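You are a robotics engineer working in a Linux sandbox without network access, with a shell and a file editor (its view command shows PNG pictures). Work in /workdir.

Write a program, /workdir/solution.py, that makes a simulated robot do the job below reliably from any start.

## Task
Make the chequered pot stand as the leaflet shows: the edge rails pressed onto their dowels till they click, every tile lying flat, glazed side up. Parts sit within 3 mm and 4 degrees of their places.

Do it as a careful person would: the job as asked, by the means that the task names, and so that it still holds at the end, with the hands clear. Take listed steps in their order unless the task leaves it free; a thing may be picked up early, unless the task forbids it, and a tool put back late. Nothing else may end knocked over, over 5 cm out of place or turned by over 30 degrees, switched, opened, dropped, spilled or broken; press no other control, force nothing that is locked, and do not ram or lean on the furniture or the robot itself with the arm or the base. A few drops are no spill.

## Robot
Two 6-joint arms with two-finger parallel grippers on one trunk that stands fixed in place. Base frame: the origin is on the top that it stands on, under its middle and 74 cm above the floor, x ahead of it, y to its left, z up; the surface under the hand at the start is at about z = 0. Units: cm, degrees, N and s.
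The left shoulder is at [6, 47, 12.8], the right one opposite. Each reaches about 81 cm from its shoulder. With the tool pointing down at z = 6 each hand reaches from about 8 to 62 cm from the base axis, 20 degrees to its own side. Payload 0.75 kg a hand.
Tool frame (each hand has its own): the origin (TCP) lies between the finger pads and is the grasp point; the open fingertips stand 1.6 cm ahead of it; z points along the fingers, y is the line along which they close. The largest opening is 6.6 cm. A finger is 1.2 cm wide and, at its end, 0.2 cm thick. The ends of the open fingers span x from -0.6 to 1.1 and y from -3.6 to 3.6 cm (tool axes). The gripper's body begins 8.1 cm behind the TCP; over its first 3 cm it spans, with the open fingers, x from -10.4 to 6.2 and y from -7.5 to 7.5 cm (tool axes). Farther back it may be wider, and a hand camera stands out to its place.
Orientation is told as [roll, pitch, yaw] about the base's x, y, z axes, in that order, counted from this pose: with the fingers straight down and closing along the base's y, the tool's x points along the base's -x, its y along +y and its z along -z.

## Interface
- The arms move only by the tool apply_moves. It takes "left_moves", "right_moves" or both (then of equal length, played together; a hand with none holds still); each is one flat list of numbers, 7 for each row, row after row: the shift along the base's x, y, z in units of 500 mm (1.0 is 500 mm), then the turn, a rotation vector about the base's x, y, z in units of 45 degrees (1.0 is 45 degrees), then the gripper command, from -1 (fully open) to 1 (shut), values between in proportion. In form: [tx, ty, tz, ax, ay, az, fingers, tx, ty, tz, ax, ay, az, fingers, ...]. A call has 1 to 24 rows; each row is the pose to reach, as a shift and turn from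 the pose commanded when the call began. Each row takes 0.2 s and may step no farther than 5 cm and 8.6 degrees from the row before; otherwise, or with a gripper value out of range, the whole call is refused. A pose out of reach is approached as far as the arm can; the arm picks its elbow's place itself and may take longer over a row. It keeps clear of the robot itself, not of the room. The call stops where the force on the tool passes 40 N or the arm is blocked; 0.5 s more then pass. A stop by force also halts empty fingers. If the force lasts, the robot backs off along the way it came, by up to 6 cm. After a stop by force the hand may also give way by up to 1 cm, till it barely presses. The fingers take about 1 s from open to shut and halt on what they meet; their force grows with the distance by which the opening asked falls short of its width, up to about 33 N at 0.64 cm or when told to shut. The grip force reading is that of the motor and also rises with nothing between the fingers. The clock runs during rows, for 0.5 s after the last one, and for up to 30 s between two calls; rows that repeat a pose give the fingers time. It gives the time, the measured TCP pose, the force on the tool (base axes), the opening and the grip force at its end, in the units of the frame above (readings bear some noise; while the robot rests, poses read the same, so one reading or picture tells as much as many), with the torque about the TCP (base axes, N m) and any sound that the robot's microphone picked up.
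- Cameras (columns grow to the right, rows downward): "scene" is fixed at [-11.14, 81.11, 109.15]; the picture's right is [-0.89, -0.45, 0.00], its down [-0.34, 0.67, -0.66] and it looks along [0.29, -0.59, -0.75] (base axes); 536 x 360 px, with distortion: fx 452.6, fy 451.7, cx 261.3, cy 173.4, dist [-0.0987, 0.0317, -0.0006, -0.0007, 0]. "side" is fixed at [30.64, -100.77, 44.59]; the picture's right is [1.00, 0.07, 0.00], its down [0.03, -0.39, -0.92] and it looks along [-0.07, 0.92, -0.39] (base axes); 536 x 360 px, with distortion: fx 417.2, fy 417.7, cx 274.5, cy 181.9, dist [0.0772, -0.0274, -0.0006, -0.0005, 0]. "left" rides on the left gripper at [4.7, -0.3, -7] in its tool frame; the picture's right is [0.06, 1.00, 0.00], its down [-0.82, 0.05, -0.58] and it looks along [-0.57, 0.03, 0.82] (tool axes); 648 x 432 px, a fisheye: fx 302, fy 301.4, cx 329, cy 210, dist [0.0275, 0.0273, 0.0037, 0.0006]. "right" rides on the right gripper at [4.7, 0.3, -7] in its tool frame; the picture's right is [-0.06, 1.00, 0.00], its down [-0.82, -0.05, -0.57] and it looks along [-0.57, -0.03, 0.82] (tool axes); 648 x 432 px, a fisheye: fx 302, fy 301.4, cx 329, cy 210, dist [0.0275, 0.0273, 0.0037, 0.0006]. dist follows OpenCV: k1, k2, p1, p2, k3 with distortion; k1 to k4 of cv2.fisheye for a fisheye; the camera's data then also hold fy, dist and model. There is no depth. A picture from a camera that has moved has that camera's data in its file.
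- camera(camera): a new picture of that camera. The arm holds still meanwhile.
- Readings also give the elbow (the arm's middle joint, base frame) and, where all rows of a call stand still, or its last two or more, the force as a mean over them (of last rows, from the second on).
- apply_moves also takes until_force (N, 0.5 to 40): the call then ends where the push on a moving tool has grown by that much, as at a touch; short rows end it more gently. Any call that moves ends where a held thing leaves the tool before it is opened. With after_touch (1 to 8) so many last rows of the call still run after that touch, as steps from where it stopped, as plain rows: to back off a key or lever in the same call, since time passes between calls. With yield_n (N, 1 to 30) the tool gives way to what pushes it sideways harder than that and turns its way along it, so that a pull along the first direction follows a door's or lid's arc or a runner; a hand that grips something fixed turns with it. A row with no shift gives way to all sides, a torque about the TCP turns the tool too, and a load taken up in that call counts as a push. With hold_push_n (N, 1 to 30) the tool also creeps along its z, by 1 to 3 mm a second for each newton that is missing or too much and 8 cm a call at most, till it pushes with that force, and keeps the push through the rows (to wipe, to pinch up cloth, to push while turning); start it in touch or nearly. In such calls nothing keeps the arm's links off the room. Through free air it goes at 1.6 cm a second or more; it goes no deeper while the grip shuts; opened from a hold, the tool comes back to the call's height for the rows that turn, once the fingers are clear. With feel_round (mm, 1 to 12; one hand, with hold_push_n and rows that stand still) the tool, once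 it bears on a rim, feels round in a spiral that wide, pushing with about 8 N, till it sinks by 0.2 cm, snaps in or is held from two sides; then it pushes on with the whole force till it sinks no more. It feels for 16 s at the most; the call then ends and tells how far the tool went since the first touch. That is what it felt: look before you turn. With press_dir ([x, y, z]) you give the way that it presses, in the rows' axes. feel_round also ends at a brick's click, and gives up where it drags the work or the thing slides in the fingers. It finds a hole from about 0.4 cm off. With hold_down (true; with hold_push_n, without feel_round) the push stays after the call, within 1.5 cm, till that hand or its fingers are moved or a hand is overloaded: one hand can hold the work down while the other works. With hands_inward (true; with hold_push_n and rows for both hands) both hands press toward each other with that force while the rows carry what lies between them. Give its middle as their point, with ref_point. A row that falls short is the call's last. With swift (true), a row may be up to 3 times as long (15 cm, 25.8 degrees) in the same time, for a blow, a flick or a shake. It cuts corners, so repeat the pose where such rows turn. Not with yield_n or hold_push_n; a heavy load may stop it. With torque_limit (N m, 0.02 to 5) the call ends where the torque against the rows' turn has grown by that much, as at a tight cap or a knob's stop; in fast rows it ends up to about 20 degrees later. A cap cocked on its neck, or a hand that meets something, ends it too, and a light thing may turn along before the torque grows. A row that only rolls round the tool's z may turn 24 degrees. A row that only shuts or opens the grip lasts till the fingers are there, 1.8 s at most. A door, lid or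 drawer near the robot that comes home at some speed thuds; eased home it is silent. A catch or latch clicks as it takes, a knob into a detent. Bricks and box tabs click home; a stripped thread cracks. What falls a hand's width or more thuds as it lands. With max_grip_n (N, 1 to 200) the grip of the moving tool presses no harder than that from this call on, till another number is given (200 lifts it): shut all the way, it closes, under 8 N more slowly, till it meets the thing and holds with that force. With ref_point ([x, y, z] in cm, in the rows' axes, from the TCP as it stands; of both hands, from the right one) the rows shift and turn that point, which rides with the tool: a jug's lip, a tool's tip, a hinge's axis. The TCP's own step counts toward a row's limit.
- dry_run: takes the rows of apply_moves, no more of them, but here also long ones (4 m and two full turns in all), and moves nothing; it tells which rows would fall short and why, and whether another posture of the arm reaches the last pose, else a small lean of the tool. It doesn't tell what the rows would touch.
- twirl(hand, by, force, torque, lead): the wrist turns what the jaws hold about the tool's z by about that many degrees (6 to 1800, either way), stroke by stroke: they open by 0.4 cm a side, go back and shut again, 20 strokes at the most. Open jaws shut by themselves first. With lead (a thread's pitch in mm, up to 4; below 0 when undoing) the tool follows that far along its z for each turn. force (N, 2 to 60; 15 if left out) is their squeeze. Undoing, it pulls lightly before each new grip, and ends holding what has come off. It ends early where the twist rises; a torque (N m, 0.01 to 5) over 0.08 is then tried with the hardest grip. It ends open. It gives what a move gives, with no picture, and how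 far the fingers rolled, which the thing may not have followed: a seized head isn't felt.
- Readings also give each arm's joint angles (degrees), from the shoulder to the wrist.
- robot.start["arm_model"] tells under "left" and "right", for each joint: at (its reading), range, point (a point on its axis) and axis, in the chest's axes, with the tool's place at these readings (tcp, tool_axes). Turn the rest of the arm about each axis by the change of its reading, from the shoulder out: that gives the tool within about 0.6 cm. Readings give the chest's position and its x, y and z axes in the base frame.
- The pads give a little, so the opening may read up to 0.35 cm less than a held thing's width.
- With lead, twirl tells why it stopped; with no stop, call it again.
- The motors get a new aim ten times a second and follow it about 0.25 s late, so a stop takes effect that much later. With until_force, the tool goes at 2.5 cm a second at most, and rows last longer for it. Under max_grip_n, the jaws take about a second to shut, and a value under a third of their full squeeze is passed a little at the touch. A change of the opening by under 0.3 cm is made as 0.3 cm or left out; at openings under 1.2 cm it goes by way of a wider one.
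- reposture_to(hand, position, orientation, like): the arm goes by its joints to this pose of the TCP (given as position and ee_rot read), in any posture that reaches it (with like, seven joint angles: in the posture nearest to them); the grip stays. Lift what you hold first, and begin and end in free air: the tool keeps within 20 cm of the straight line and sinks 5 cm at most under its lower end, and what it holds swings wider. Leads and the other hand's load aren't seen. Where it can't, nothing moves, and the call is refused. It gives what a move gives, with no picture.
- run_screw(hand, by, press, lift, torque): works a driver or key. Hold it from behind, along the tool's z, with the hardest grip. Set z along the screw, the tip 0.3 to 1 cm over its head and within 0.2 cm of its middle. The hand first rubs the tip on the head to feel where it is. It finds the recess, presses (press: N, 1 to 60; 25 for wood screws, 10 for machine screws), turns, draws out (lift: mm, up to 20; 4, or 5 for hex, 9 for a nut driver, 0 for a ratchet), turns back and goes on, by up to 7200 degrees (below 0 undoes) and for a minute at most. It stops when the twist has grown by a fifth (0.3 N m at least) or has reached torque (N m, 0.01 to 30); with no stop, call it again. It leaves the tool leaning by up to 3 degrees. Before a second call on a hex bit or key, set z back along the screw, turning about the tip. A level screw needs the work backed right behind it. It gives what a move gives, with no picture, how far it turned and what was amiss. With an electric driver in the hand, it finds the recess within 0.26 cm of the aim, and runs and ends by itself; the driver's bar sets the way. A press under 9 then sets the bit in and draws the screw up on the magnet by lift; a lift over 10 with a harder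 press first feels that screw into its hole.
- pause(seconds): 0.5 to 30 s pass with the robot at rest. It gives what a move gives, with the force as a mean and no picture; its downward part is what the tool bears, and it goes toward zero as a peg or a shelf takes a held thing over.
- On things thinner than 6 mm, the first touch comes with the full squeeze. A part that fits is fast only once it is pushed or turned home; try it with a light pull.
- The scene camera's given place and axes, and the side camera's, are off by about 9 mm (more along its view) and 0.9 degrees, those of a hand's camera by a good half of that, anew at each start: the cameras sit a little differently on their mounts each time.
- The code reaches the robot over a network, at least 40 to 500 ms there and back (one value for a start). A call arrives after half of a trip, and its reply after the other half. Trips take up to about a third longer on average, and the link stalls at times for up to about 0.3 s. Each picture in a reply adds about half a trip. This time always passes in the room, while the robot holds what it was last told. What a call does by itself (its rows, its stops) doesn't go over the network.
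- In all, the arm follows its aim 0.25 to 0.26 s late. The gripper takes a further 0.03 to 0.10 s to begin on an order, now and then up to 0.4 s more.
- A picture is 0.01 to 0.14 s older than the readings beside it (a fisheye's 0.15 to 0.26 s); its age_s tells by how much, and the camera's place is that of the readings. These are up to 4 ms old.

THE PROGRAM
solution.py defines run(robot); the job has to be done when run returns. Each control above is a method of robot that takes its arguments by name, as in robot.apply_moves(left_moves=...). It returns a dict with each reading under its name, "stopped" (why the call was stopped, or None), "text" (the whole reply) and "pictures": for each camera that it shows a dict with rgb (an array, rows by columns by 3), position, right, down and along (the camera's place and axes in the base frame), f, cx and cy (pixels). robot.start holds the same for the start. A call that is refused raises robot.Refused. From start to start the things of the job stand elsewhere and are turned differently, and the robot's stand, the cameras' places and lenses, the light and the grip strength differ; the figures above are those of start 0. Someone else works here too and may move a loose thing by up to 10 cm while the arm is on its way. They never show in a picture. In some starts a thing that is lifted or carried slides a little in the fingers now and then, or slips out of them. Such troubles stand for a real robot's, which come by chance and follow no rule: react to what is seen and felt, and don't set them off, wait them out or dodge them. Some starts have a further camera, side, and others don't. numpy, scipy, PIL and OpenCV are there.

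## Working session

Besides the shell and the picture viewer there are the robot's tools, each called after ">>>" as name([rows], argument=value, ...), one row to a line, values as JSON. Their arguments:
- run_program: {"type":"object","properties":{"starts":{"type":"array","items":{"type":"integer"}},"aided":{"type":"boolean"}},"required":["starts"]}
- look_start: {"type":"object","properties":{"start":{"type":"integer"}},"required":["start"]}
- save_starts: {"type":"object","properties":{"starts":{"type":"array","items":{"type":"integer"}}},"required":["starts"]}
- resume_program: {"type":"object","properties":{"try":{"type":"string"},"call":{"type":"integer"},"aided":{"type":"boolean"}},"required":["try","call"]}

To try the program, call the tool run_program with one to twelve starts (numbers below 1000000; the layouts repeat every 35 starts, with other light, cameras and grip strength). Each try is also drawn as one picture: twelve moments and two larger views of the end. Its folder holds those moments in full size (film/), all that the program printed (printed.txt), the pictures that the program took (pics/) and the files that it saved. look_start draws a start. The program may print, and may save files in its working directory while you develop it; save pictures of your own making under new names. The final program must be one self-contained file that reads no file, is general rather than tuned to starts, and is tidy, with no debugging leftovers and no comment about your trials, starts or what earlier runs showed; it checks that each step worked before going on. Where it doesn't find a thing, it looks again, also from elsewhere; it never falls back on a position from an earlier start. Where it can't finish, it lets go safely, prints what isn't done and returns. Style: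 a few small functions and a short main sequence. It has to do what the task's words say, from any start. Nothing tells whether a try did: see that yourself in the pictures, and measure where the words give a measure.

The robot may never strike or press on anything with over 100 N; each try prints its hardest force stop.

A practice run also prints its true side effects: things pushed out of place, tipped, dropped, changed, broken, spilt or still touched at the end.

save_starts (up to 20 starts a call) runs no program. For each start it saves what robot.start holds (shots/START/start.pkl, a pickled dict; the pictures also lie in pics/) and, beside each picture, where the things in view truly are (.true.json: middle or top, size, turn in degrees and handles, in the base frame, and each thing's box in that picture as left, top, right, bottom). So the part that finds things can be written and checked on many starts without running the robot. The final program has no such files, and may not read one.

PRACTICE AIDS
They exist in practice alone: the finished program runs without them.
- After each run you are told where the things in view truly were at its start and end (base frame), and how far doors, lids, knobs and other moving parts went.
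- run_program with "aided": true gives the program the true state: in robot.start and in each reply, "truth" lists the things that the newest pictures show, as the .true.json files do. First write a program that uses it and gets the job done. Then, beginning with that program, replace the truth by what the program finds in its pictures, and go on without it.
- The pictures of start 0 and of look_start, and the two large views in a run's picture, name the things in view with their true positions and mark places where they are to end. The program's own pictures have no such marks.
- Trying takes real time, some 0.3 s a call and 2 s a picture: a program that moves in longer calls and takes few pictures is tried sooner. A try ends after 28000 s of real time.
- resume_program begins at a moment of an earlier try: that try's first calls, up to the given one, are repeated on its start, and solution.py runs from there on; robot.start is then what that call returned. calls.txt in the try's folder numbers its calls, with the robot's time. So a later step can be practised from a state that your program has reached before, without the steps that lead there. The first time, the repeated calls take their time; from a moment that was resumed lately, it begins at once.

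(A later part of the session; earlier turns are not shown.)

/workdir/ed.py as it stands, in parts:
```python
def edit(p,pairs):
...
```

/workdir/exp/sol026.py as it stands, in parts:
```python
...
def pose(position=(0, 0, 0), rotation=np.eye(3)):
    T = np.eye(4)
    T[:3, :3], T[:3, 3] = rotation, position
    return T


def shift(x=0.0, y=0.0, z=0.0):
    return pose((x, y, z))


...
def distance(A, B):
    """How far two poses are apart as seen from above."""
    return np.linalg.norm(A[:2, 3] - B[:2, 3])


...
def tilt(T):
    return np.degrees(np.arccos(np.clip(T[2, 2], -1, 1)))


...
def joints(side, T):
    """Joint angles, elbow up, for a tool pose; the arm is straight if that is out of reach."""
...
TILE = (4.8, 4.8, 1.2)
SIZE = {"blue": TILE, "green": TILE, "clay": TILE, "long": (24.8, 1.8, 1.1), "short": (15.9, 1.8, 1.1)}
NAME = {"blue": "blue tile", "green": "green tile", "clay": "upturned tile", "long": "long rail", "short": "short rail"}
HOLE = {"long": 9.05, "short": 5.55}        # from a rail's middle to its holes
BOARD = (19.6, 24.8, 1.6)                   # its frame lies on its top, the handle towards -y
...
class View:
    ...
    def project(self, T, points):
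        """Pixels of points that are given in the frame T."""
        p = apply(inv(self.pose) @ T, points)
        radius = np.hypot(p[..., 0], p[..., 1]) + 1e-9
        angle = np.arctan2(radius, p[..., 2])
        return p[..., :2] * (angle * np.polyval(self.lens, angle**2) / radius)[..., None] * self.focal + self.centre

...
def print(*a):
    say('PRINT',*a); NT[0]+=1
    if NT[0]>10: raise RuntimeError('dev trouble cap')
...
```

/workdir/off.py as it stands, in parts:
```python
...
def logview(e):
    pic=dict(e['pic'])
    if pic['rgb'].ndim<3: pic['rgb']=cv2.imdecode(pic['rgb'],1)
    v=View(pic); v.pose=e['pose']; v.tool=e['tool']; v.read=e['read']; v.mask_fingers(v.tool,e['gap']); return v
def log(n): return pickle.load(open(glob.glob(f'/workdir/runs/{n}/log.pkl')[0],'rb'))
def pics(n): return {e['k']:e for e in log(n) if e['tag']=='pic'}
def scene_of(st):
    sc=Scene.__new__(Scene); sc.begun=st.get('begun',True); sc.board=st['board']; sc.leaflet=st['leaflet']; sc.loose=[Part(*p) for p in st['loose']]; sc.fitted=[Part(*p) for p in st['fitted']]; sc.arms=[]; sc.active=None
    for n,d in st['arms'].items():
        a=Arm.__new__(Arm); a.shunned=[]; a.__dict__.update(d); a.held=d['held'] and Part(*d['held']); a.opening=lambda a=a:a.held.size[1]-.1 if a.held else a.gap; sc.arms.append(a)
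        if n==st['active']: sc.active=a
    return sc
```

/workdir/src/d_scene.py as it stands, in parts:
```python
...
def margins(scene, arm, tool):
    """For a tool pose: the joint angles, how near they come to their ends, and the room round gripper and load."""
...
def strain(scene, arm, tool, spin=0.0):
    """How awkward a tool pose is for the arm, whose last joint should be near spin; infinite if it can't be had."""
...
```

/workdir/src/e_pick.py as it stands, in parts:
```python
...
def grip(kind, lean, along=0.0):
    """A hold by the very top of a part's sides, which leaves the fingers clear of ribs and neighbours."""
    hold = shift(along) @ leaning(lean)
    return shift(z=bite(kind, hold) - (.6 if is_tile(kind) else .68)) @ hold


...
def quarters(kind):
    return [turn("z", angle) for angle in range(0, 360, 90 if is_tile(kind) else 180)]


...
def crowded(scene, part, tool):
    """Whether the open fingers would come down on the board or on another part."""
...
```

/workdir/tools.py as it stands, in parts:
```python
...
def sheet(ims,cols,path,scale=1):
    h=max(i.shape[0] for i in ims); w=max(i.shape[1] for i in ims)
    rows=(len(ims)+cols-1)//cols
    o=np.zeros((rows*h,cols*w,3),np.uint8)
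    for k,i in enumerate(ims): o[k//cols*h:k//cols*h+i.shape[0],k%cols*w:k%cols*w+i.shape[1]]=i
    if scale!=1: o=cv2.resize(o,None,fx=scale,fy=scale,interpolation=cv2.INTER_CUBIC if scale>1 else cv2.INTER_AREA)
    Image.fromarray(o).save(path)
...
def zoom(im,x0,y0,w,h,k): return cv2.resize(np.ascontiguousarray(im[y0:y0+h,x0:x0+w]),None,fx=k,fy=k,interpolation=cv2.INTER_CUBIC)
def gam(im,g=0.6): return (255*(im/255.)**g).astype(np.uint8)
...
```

View /workdir/runs/026_start10/film.png

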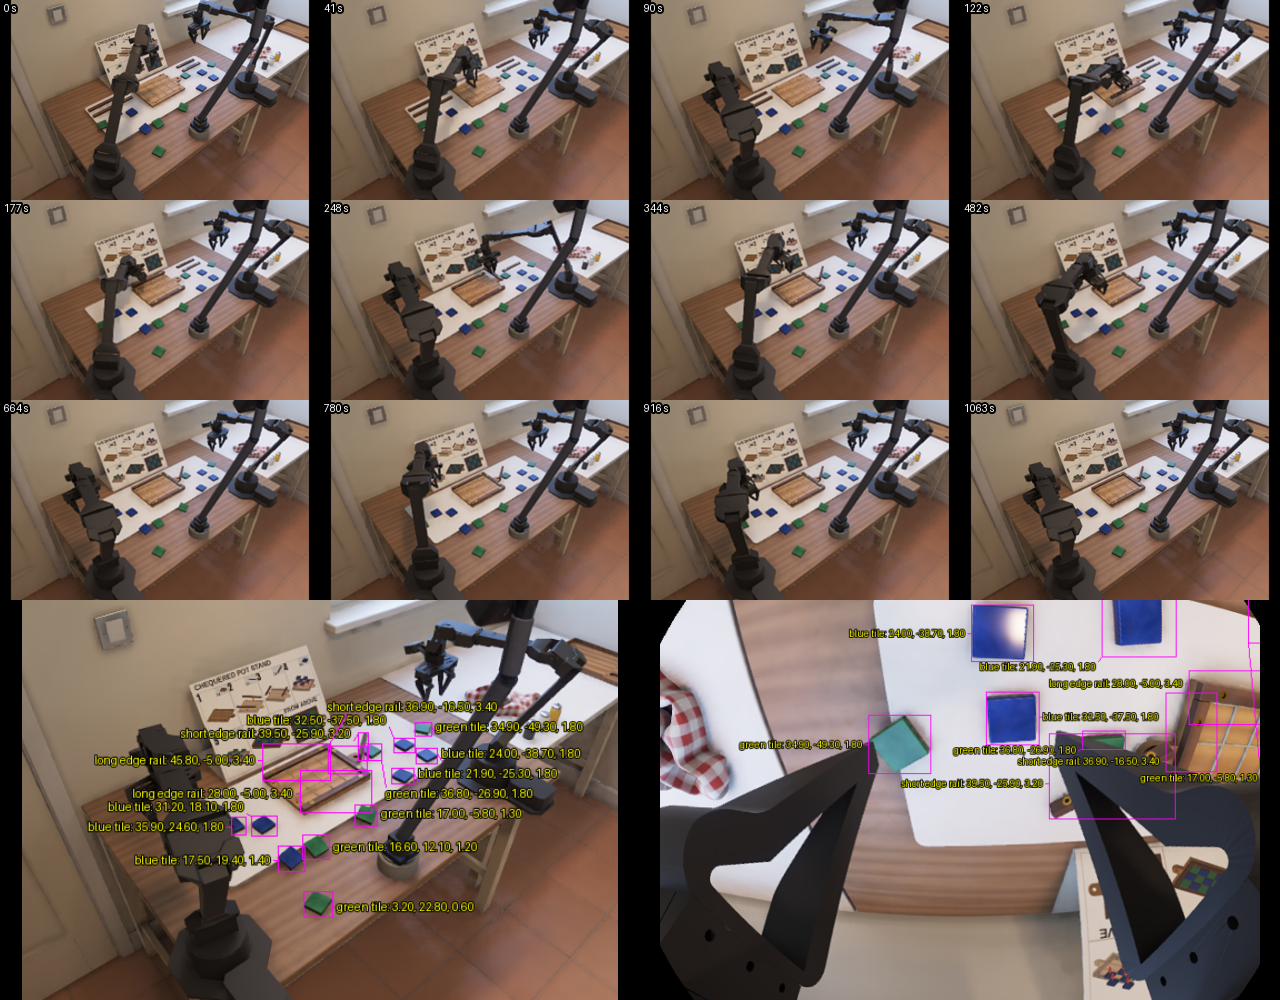

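```bash
cd /workdir && python3 - <<'E'
from off import *
L=[e for e in log('026_start10') if e['tag']=='pic' and 150<e['call']<205]
ims=[]
for e in L:
    tr=[t for t in e['truth'] if t['name'].startswith('short') and t['centre'][1]<-20]
    if not tr: continue
    v=logview(e); t=tr[0]
    px=v.project(np.eye(4),np.array(t['centre']))
    print(e['k'],e['n'],e['where'],px,{k:t[k] for k in t if k not in('box','name')})
    if len(ims)<6 and 100<px[0]<550 and 30<px[1]<400: ims.append(gam(np.uint8(v.image),.8))
sheet(ims,2,'v/a.png',1)
E
grep -B12 -A3 'row 1 steps' runs/026_start22/out.txt | cut -c1-200; grep -E 'REPOST|PRINT' runs/026_start9/out.txt runs/026_start10/out.txt | cut -c1-700 | head -5
```

```text
40 right pick_up [325.81 112.15] {'centre': [41.0, -37.3, 5.1], 'size': [1.8, 15.9, 1.1], 'yaw': 0.0, 'tilt': 2, 'foot_top_z': [4.3, 5.8]}
41 right recover>locate_board [368.59 348.75] {'centre': [39.5, -25.9, 3.2], 'size': [1.8, 15.9, 1.1], 'yaw': 2.0, 'tilt': 80, 'foot_top_z': [1.2, 5.3]}
42 right recover [292.6  213.45] {'centre': [39.5, -25.9, 3.2], 'size': [1.8, 15.9, 1.1], 'yaw': 2.0, 'tilt': 80, 'foot_top_z': [1.2, 5.3]}
43 right search [356.59 353.72] {'centre': [39.5, -25.9, 3.2], 'size': [1.8, 15.9, 1.1], 'yaw': 2.0, 'tilt': 80, 'foot_top_z': [1.2, 5.3]}
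44 right search [303.59 205.03] {'centre': [39.5, -25.9, 3.2], 'size': [1.8, 15.9, 1.1], 'yaw': 2.0, 'tilt': 80, 'foot_top_z': [1.2, 5.3]}
45 right search [412.9   22.53] {'centre': [39.5, -25.9, 3.2], 'size': [1.8, 15.9, 1.1], 'yaw': 2.0, 'tilt': 80, 'foot_top_z': [1.2, 5.3]}
46 right search [493.42 267.59] {'centre': [39.5, -25.9, 3.2], 'size': [1.8, 15.9, 1.1], 'yaw': 2.0, 'tilt': 80, 'foot_top_z': [1.2, 5.3]}
47 right search [497.8  281.35] {'centre': [39.5, -25.9, 3.2], 'size': [1.8, 15.9, 1.1], 'yaw': 2.0, 'tilt': 80, 'foot_top_z': [1.2, 5.3]}
48 right search [391.73 369.65] {'centre': [39.5, -25.9, 3.2], 'size': [1.8, 15.9, 1.1], 'yaw': 2.0, 'tilt': 80, 'foot_top_z': [1.2, 5.3]}
49 left search [ 319.88 -174.05] {'centre': [39.5, -25.9, 3.2], 'size': [1.8, 15.9, 1.1], 'yaw': 2.0, 'tilt': 80, 'foot_top_z': [1.2, 5.3]}
50 left search [  13.09 -145.61] {'centre': [39.5, -25.9, 3.2], 'size': [1.8, 15.9, 1.1], 'yaw': 2.0, 'tilt': 80, 'foot_top_z': [1.2, 5.3]}
51 left search [ -15.71 -219.56] {'centre': [39.5, -25.9, 3.2], 'size': [1.8, 15.9, 1.1], 'yaw': 2.0, 'tilt': 80, 'foot_top_z': [1.2, 5.3]}
52 left search [-78.42 233.  ] {'centre': [39.5, -25.9, 3.2], 'size': [1.8, 15.9, 1.1], 'yaw': 2.0, 'tilt': 80, 'foot_top_z': [1.2, 5.3]}
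53 left search [-94.03 -14.49] {'centre': [39.5, -25.9, 3.2], 'size': [1.8, 15.9, 1.1], 'yaw': 2.0, 'tilt': 80, 'foot_top_z': [1.2, 5.3]}
54 left search [-31.01  75.22] {'centre': [39.5, -25.9, 3.2], 'size': [1.8, 15.9, 1.1], 'yaw': 2.0, 'tilt': 80, 'foot_top_z': [1.2, 5.3]}
55 left search [ 92.71 329.47] {'centre': [39.5, -25.9, 3.2], 'size': [1.8, 15.9, 1.1], 'yaw': 2.0, 'tilt': 80, 'foot_top_z': [1.2, 5.3]}
56 left search [ 197.52 -270.27] {'centre': [39.5, -25.9, 3.2], 'size': [1.8, 15.9, 1.1], 'yaw': 2.0, 'tilt': 80, 'foot_top_z': [1.2, 5.3]}
57 left search [ 260.71 -346.69] {'centre': [39.5, -25.9, 3.2], 'size': [1.8, 15.9, 1.1], 'yaw': 2.0, 'tilt': 80, 'foot_top_z': [1.2, 5.3]}
58 left search [ 373.73 -311.76] {'centre': [39.5, -25.9, 3.2], 'size': [1.8, 15.9, 1.1], 'yaw': 2.0, 'tilt': 80, 'foot_top_z': [1.2, 5.3]}
59 left search [ 417.98 -259.79] {'centre': [39.5, -25.9, 3.2], 'size': [1.8, 15.9, 1.1], 'yaw': 2.0, 'tilt': 80, 'foot_top_z': [1.2, 5.3]}
60 right search [176.62 350.17] {'centre': [39.5, -25.9, 3.2], 'size': [1.8, 15.9, 1.1], 'yaw': 2.0, 'tilt': 80, 'foot_top_z': [1.2, 5.3]}
61 right search [489.37 242.52] {'centre': [39.5, -25.9, 3.2], 'size': [1.8, 15.9, 1.1], 'yaw': 2.0, 'tilt': 80, 'foot_top_z': [1.2, 5.3]}
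62 right search [451.93 105.22] {'centre': [39.5, -25.9, 3.2], 'size': [1.8, 15.9, 1.1], 'yaw': 2.0, 'tilt': 80, 'foot_top_z': [1.2, 5.3]}
63 right search [310.83 154.77] {'centre': [39.5, -25.9, 3.2], 'size': [1.8, 15.9, 1.1], 'yaw': 2.0, 'tilt': 80, 'foot_top_z': [1.2, 5.3]}
64 right search [266.49 246.7 ] {'centre': [39.5, -25.9, 3.2], 'size': [1.8, 15.9, 1.1], 'yaw': 2.0, 'tilt': 80, 'foot_top_z': [1.2, 5.3]}
[304 603.7] JOB right blue [ 20.65 -31.77   1.46] tilt 4 -> [-5.2 -2.6] lean 20 x 0.9
[314 627.0]   held pic 73 tilt was 1 [-0.05  0.   -0.06  0.43  0.33 -0.33] bite 0.54 4.69
[316 632.3]   board pic 74 0.82 [ 0.34  0.24  0.24 -0.28 -0.74 -0.01]
[322 648.4]   lined [ 0.01 -0.06 -0.01  0.01 -0.08 -0.02]
[323 649.5]   sink True steps 1 depth 0.28 [-0.05 -0.11 -0.21] [0.2 0.7 3.4]
[328 654.5]   inspect pic 76 [-0.   -0.05 -0.    0.05 -0.07  0.17] truth blue  [31.5, 2.4, 3.4] yaw 91.0 tilt 0
[328 654.5] JOB right blue [ 32.32 -33.66   1.74] tilt 4 -> [ 0.  -7.8] lean 20 x 0.9
[337 671.9]   held pic 79 tilt was 1 [ 0.05 -0.   -0.    0.32  0.05  0.08] bite 0.6 4.69
[344 690.1]   lined [ 0.03 -0.02  0.05 -0.06  0.19  0.04]
[345 691.2]   sink True steps 1 depth 0.26 [-0.08 -0.1  -0.3 ] [ 0.1 -2.6  1.4]
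[350 696.3]   inspect pic 82 [ 0.12  0.07  0.01 -0.02  0.07  0.11] truth blue  [36.8, -2.8, 3.4] yaw -89.0 tilt 0
[350 696.3] JOB left blue [19.   -7.86  1.72] tilt 1 -> [ 5.2 -2.6] lean 20 x 0.9
[361 738.4] PRINT Setback: row 1 steps farther than a row can; nothing moved.
[369 758.1]  look_round left [18. -7. 45.] {'blue': 1, 'green': 6, 'clay': 0, 'long': 0, 'short': 0}
[369 758.1] JOB left blue [18.97 -7.9   1.83] tilt 3 -> [ 5.2 -2.6] lean 20 x 0.9
[378 773.9]   held pic 90 tilt was 1 [ 0.07  0.    0.2  -0.63 -0.43 -0.02] bite 0.8 4.69
runs/026_start9/out.txt:[1 2.8] REPOSTURE {'hand': 'left', 'position': [27.0, 42.0, 22.0], 'orientation': [0.0, -1.2722218725854067e-14, 0.0], 'like': [13.392497753751101, -27.269638652133587, 0.0, 117.6800252936081, -1.6252555975924207e-15, 89.5896133585255, 13.3924977537511]} time: 5.7 | left_position: [37.43, 7.13, 26.81] | left_ee_rot: [-1.9, -1.4, 0.0] | left_force: [2.8, -5.3, 4.1] | left_torque: [-0.21, -0.16, 0.04] | left_opening: 6.61 | left_gripper_force: 0.2 | left_joint angles: [51.7, 49.2, 0.0, 1.8, 0.2, 126.6, 51.7] | left_elbow: [22.5, 26.11, 27.91] | right_position: [26.99, -41.97, 22.0] | right_ee_rot: [-0.1, 0.6, -0.1] | right_force: [4.5, 0.7, 4.0] | right_torque: [-0.15, 
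runs/026_start9/out.txt:[1 2.8] REPOSTURE {'hand': 'left', 'position': [27.0, 42.0, 22.0], 'orientation': [0.0, -1.2722218725854067e-14, 0.0], 'like': [13.392497753751101, -27.269638652133587, 0.0, 117.6800252936081, -1.6252555975924207e-15, 89.5896133585255, 13.3924977537511]} time: 6.6 | left_position: [37.43, 7.13, 26.83] | left_ee_rot: [-2.0, -1.4, 0.0] | left_force: [3.1, -4.6, 3.1] | left_torque: [-0.17, -0.2, 0.05] | left_opening: 6.61 | left_gripper_force: 0.1 | left_joint angles: [51.7, 49.2, 0.0, 1.7, 0.2, 126.6, 51.7] | left_elbow: [22.5, 26.11, 27.91] | right_position: [26.99, -41.97, 21.99] | right_ee_rot: [-0.1, 0.6, -0.1] | right_force: [4.3, 1.8, 2.5] | right_torque: [-0.14, 
runs/026_start9/out.txt:[1 2.8] REPOSTURE {'hand': 'left', 'position': [27.0, 42.0, 22.0], 'orientation': [0.0, -1.2722218725854067e-14, 0.0], 'like': [13.392497753751101, -27.269638652133587, 0.0, 117.6800252936081, -1.6252555975924207e-15, 89.5896133585255, 13.3924977537511]} time: 7.4 | left_position: [37.43, 7.14, 26.84] | left_ee_rot: [-2.0, -1.4, 0.0] | left_force: [2.3, -3.3, 2.5] | left_torque: [-0.17, -0.13, 0.04] | left_opening: 6.61 | left_gripper_force: 0.2 | left_joint angles: [51.7, 49.2, 0.0, 1.7, 0.2, 126.7, 51.7] | left_elbow: [22.5, 26.11, 27.91] | right_position: [26.98, -41.98, 21.98] | right_ee_rot: [-0.1, 0.6, -0.1] | right_force: [4.1, 2.7, 1.8] | right_torque: [-0.09,
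runs/026_start9/out.txt:[2 13.4] PRINT Setback: stopped in row 24 (left hand): the arm was blocked; the commanded pose is now the measured one.
runs/026_start9/out.txt:[4 15.7] REPOSTURE {'hand': 'left', 'position': [27.0, 42.0, 22.0], 'orientation': [0.0, -1.2722218725854067e-14, 0.0], 'like': [13.392497753751101, -27.269638652133587, 0.0, 117.6800252936081, -1.6252555975924207e-15, 89.5896133585255, 13.3924977537511]} time: 18.8 | left_position: [27.12, 41.88, 21.59] | left_ee_rot: [0.2, 1.3, 0.0] | left_force: [7.1, -1.5, 4.0] | left_torque: [0.03, 0.26, 0.04] | left_opening: 6.61 | left_gripper_force: 0.0 | left_joint angles: [13.5, -26.0, 0.0, 117.6, 0.1, 89.8, 13.5] | left_elbow: [-1.61, 48.8, 42.38] | right_position: [26.95, -42.06, 21.94] | right_ee_rot: [0.0, 0.7, -0.2] | right_force: [0.1, 0.7, 1.9] | right_torque: [-0.14,
```

View /workdir/v/a.png

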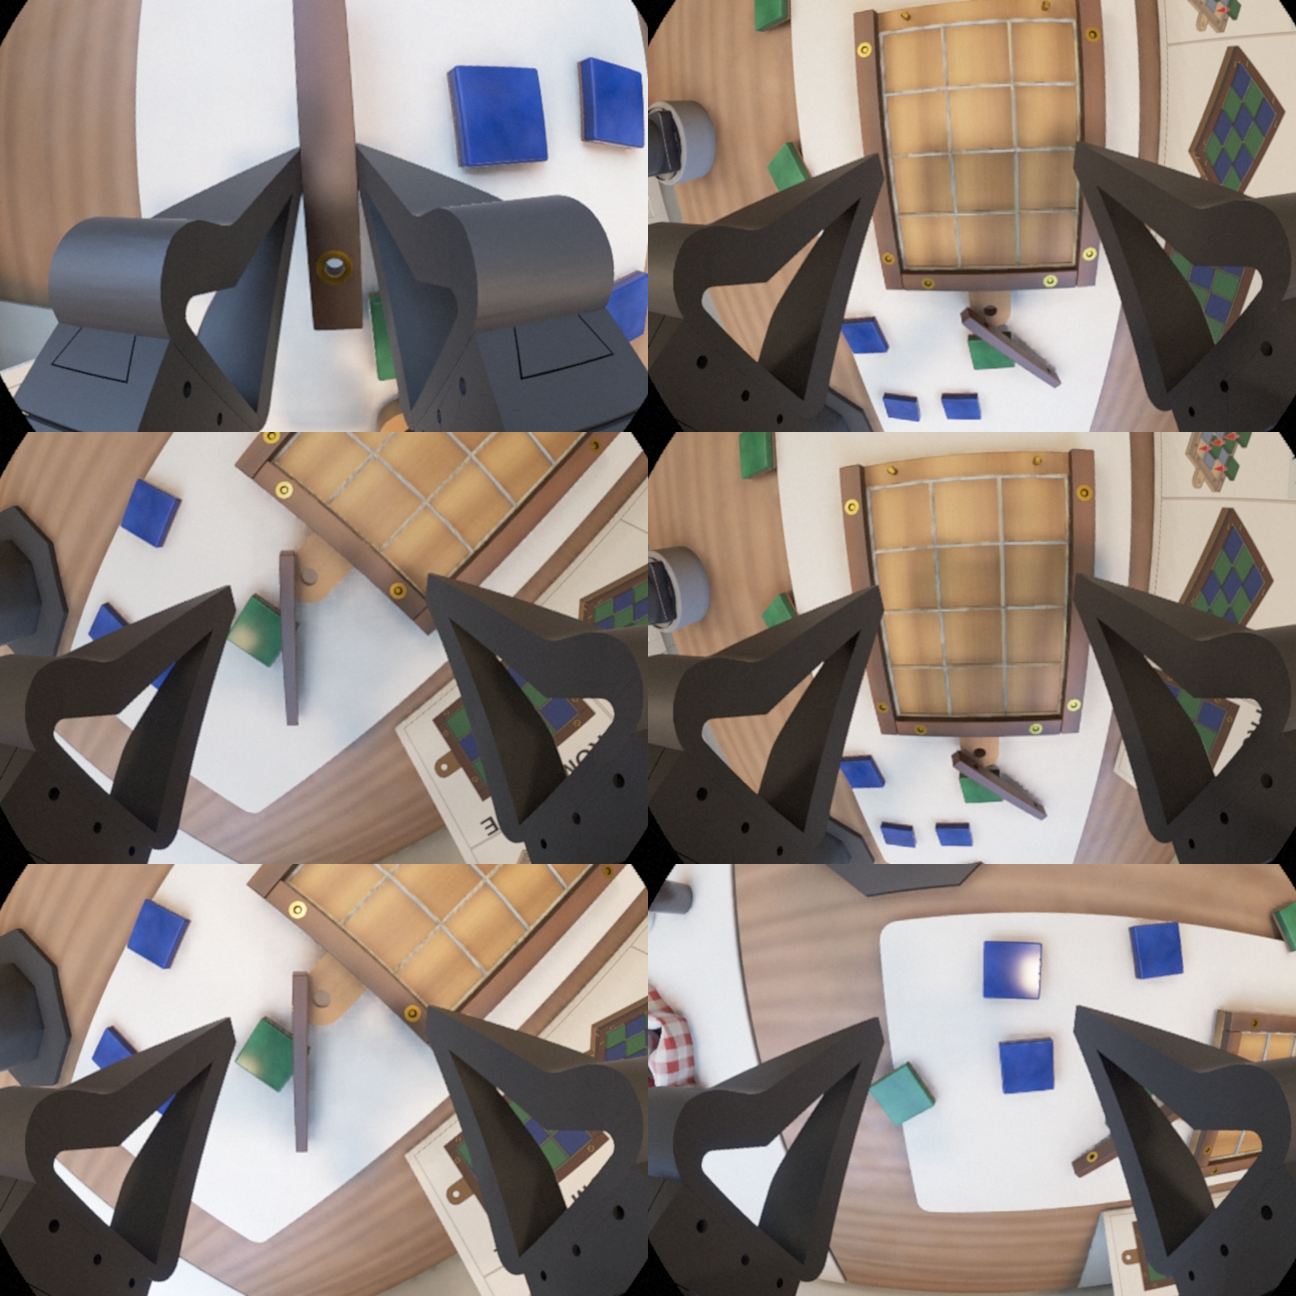

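```bash
cd /workdir && python3 - <<'E'
from off import *
P=pics('026_start10'); ims=[]
for k in (41,42,45,48,60,61,62,63,64,46,47,43):
    e=P[k]; v=logview(e); px=v.project(np.eye(4),np.array([39.5,-25.9,3.2])).astype(int)
    x0=np.clip(px[0]-100,0,648-200); y0=np.clip(px[1]-90,0,432-180)
    im=zoom(gam(np.uint8(v.image),.7),x0,y0,200,180,2).copy(); cv2.putText(im,f'{k} {np.round(v.pose[:3,3])}',(5,20),0,.6,(255,0,0),2); ims.append(im)
sheet(ims,3,'v/a.png',1)
E
for f in runs/02[0-6]_*/out.txt; do awk -v f=$f '/JOB/{j=$5} /held thing left/&&/PRINT/{print f, j}' $f; done | awk '{print $2}' | sort | uniq -c; ls -d runs/02[0-46]_* | wc -l
```

```text
     11 blue
      8 green
      7 long
      3 short
37
```

View /workdir/v/a.png

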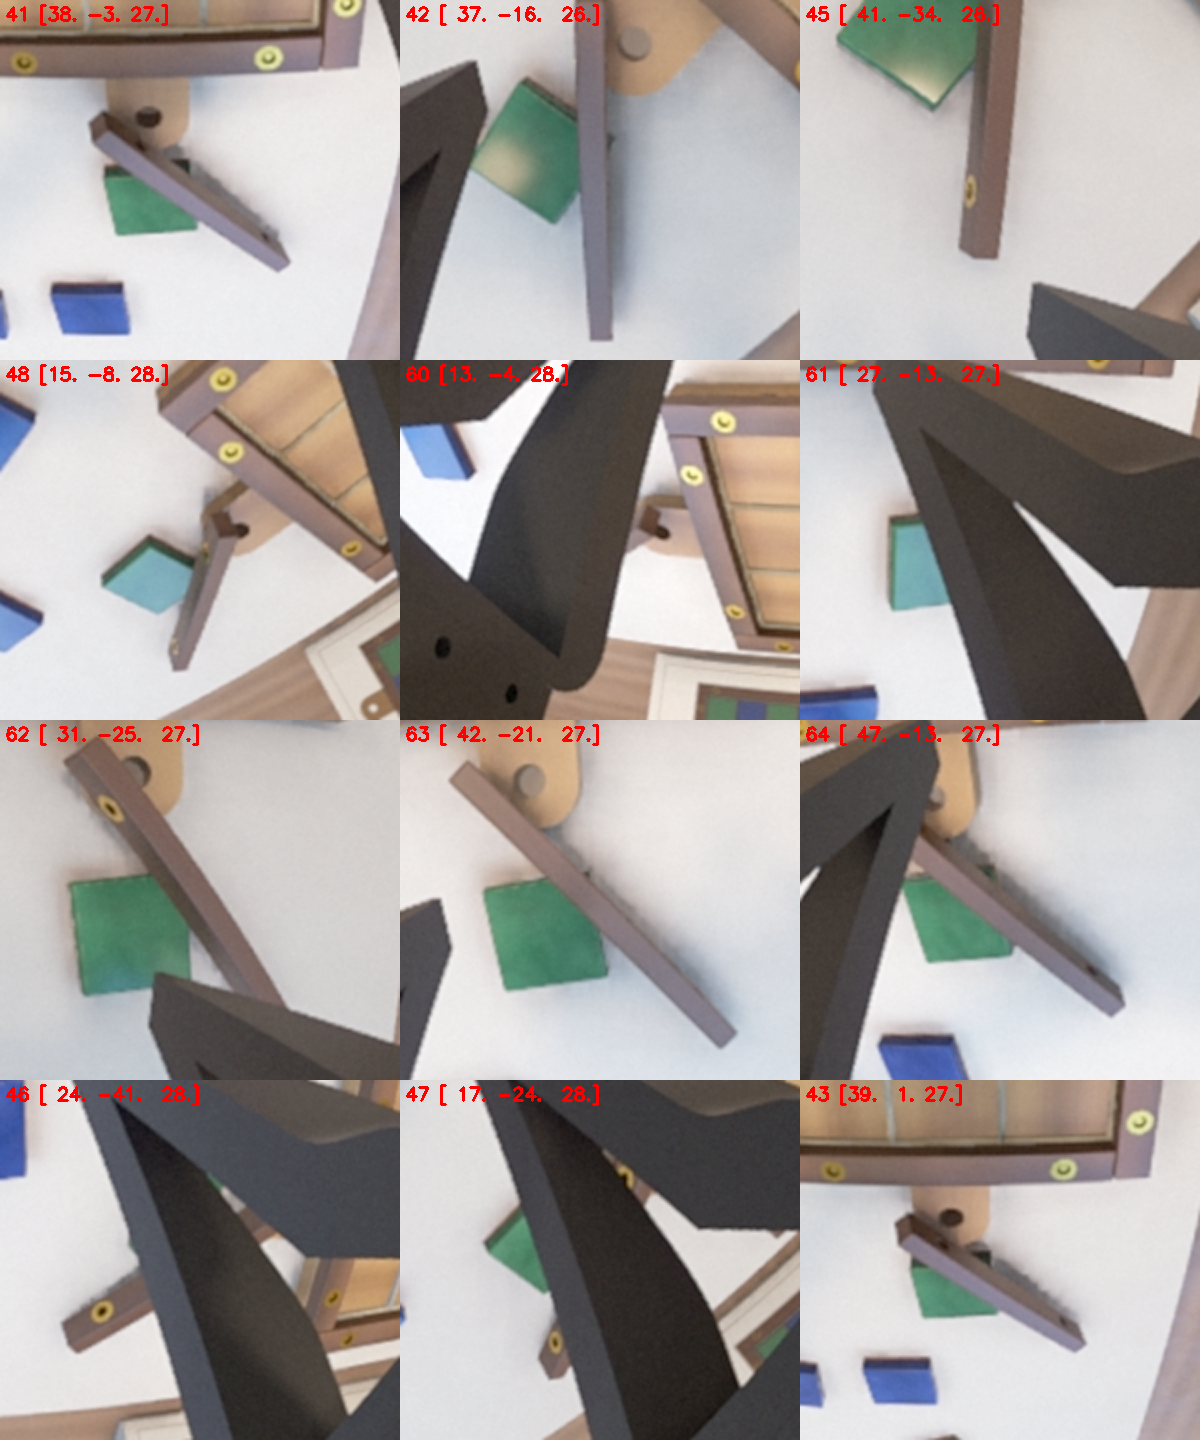

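```bash
cd /workdir
python3 - <<'E'
from off import *
L=log('026_start22')
for e in L:
    if e['tag']=='play' and 350<e['call']<364: print(e['call'],e['where'],e['rows'],e['reply']['time'],e['reply'][e['n']+'_position'],e['reply'][e['n']+'_joint angles'],np.round(joints(1 if e['n']=='left' else -1,e['aim'])),e['bias'])
    if e['tag']=='pic' and 350<e['call']<364: print('  pic',e['k'],e['where'])
E
grep -B1 'PRINT' runs/02[3-6]*/out.txt | grep -A1 -E 'JOB.*(long|short)' | head -0; for f in runs/02[0-6]_*/out.txt; do awk -v f=$f '/JOB/{j=$5; if(w){print f,$0; w=0; h=1}} /held pic/{if(h){print "    ",$0;h=0}} /held thing left/&&/PRINT/{if(j=="long"||j=="short")w=1}' $f; done | cut -c1-150
```

```text
352 pick_up>park 37 705.6 [28.02, -42.69, 21.51] [14.8, -26.8, 0.0, 118.4, -4.1, 86.7, 10.8] [ 15. -27. 119.  -5.  86.  12.] [ 0.26 -0.49  1.18 -0.92 -2.37  0.91]
354 pick_up 43 715.7 [17.52, -7.34, 8.88] [83.1, 34.0, 0.0, 68.8, -15.7, 65.0, -139.9] [  83.   33.   71.  -16.   61. -140.] [ 1.23  0.84  1.4  -0.96 -1.18  1.41]
  pic 83 pick_up
357 pick_up 47 726.9 [19.46, -7.19, 6.56] [71.7, 38.2, 0.0, 65.0, 13.2, 67.7, 110.9] [ 71.  37.  65.  15.  67. 110.] [ 0.11  0.84  1.99 -0.03 -3.13  0.31]
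  pic 84 pick_up
360 pick_up 48 738.4 [18.11, -7.46, 7.89] [81.7, 34.1, 0.0, 70.5, -13.6, 61.7, -141.5] [  81.   31.   73.  -13.   58. -142.] [-0.26  0.84  0.43  1.01 -1.06 -0.86]
  pic 85 pick_up
361 pick_up 20 738.4 [18.11, -7.46, 7.89] [81.7, 34.1, 0.0, 70.5, -13.6, 61.7, -141.5] [  81.   31.   73.  -13.   58. -142.] [-0.4   0.84  1.82  0.28 -2.9  -0.24]
362 recover 2 740.1 [18.14, -7.56, 8.37] [81.7, 33.5, 0.0, 70.5, -13.7, 61.5, -141.5] [  81.   30.   73.  -13.   58. -142.] [-0.4   0.84  1.82  0.28 -2.9  -0.24]
363 recover 2 741.2 [18.17, -7.64, 9.77] [81.7, 32.1, 0.0, 70.6, -13.7, 61.5, -141.5] [  81.   29.   73.  -13.   58. -142.] [-0.4   0.84  1.82  0.28 -2.9  -0.24]
runs/023_start5/out.txt [189 419.4] JOB right short [ 39.64 -26.57   1.93] tilt 2 -> [ 0.  11.5] lean 28 x 3.1
     [199 441.7]   held pic 49 tilt was 4 [ 0.03 -0.01  0.12 -0.01 -3.23  0.17] bite 0.94 1.7
runs/023_start7/out.txt [155 277.5] JOB left long [45.7   5.32  3.62] tilt 4 -> [8.9 0. ] lean 10 x 3.1
runs/023_start7/out.txt [168 301.2] JOB right long [45.14  5.51  3.61] tilt 4 -> [8.9 0. ] lean 28 x 6.1
runs/023_start7/out.txt [197 360.8] JOB right long [44.17  5.6   3.55] tilt 4 -> [8.9 0. ] lean 20 x 5.9
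runs/024_start10/out.txt [55 119.6] JOB left long [46.85 22.71  1.67] tilt 0 -> [-8.9  0. ] lean 10 x 3.6
     [64 135.8]   held pic 25 tilt was 0 [-0.05 -0.01  0.01 -0.83 -0.02  0.11] bite 0.69 1.7
runs/024_start15/out.txt [110 225.2] JOB left long [40.94 22.78  1.73] tilt 0 -> [8.9 0. ] lean 20 x 5.9
     [125 253.8]   held pic 34 tilt was 1 [ 0.19  0.01  0.12 -0.26  0.56 -0.09] bite 0.74 1.68
runs/026_start18/out.txt [60 137.4] JOB left long [46.11 32.3   1.73] tilt 1 -> [-8.9  0. ] lean 14 x 3.7
     [69 153.6]   held pic 27 tilt was 1 [-0.18 -0.01  0.21 -0.19 -0.13  0.23] bite 0.9 1.68
runs/026_start25/out.txt [56 128.0] JOB left long [41.35 32.82  1.89] tilt 0 -> [-8.9  0. ] lean 8 x 3.6
     [66 146.9]   held pic 25 tilt was 1 [-0.1   0.    0.1   0.63  0.18  0.08] bite 0.77 1.68
runs/026_start25/out.txt [141 291.4] JOB right short [ 41.37 -27.14   1.9 ] tilt 0 -> [  0.  -11.5] lean 14 x 0.7
     [150 306.7]   held pic 40 tilt was 0 [ 0.07  0.   -0.06  0.19  0.48 -0.23] bite 0.61 1.72
```

```bash
cd /workdir && python3 - <<'E'
from off import *
P=pics('026_start22')
for k in (83,84,85,86):
    sc=scene_of(P[k]['scene']); arm=sc.arms[1]
    part=min(sc.loose,key=lambda p:distance(p.pose,shift(19,-8))); hold=grip('blue',20)
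    print(k,part.pose[:3,3],round(tilt(part.pose),1),[t for t in P[k]['truth'] if np.hypot(t['centre'][0]-19,t['centre'][1]+8)<2][0]['tilt'])
    for Q in quarters('blue'):
        T=part.pose@Q; q,m,r=margins(sc,arm,T@hold)
        print('   ',np.round(q),round(m,1),round(r,1),round(strain(sc,arm,T@hold,q[5]),1),round(strain(sc,arm,shift(z=7)@T@hold,q[5]),1),crowded(sc,part,T@hold))
E
```

```text
83 [19.   -7.86  1.72] 1.4 0
    [ 70.  43.  63.  17.  68. 107.] 26.7 4.4 0.0 0.2 False
    [  82.   37.   75.  -16.   54. -139.] 33.4 1.8 1.5 0.0 False
    [ 84.  70.  11. -19. 111. -58.] -12.7 4.1 inf inf False
    [ 74.  71.  11.   7. 117.  30.] -12.7 4.0 inf inf False
84 [18.96 -7.88  1.82] 3.6 0
    [ 71.  40.  69.  16.  62. 107.] 29.9 4.3 0.0 0.0 False
    [  83.   35.   79.  -21.   49. -133.] 34.7 0.7 5.1 0.0 False
    [ 85.  70.  11. -22. 108. -56.] -12.7 3.7 inf inf False
    [ 75.  70.  11.   5. 114.  30.] -12.7 5.1 inf inf False
85 [19.01 -7.91  1.87] 0.8 0
    [ 70.  42.  66.  19.  66. 105.] 28.1 4.3 0.0 0.0 False
    [  82.   35.   77.  -16.   51. -138.] 34.6 1.7 1.7 0.0 False
    [ 84.  70.  11. -19. 109. -58.] -12.7 4.7 inf inf False
    [ 74.  70.  11.   8. 116.  30.] -12.7 4.5 inf inf False
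86 [18.97 -7.9   1.83] 3.4 0
    [ 71.  40.  70.  18.  61. 105.] 30.2 4.0 0.0 0.0 False
    [  82.   34.   80.  -20.   47. -134.] 33.1 0.9 4.3 0.0 False
    [ 84.  70.  11. -21. 108. -56.] -12.7 4.1 inf inf False
    [ 74.  70.  11.   6. 114.  30.] -12.7 5.3 inf inf False
```

```bash
cd /workdir && cp -r src src_026 && python3 - <<'E'
from ed import edit
edit('a_geometry.py',[(('SIZE = {"blue"','HOLE = {'),'''LONG, SHORT = (24.8, 1.8, 1.1), (15.9, 1.8, 1.1)
SIZE = {"blue": TILE, "green": TILE, "long": LONG, "short": SHORT, "clay": TILE, "long back": LONG, "short back": SHORT,
        "long side": (24.8, 1.1, 1.8), "short side": (15.9, 1.1, 1.8)}
TUMBLED = {"blue": ["clay"], "green": ["clay"], "long": ["long side", "long back"],
           "short": ["short side", "short back"]}       # a part that has fallen may show another face
NAME = {"blue": "blue tile", "green": "green tile", "long": "long rail", "short": "short rail", "clay": "upturned tile",
        **dict.fromkeys(TUMBLED["long"] + TUMBLED["short"], "tumbled rail")}
''')])
E
cat ed.py; grep -n -A8 '^TILE' src/a_geometry.py
```

```text
def edit(p,pairs):
    p='/workdir/src/'+p; s=open(p).read()
    for a,b in pairs:
        if isinstance(a,tuple):
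            i=s.index(a[0]); j=s.index(a[1],i) if a[1] else len(s); s=s[:i]+b+s[j:]
        else:
            assert s.count(a)==1,(p,a,s.count(a)); s=s.replace(a,b)
    open(p,'w').write(s)Traceback (most recent call last):
  File "<stdin>", line 2, in <module>
  File "/workdir/ed.py", line 5, in edit
    i=s.index(a[0]); j=s.index(a[1],i) if a[1] else len(s); s=s[:i]+b+s[j:]
ValueError: substring not found
```

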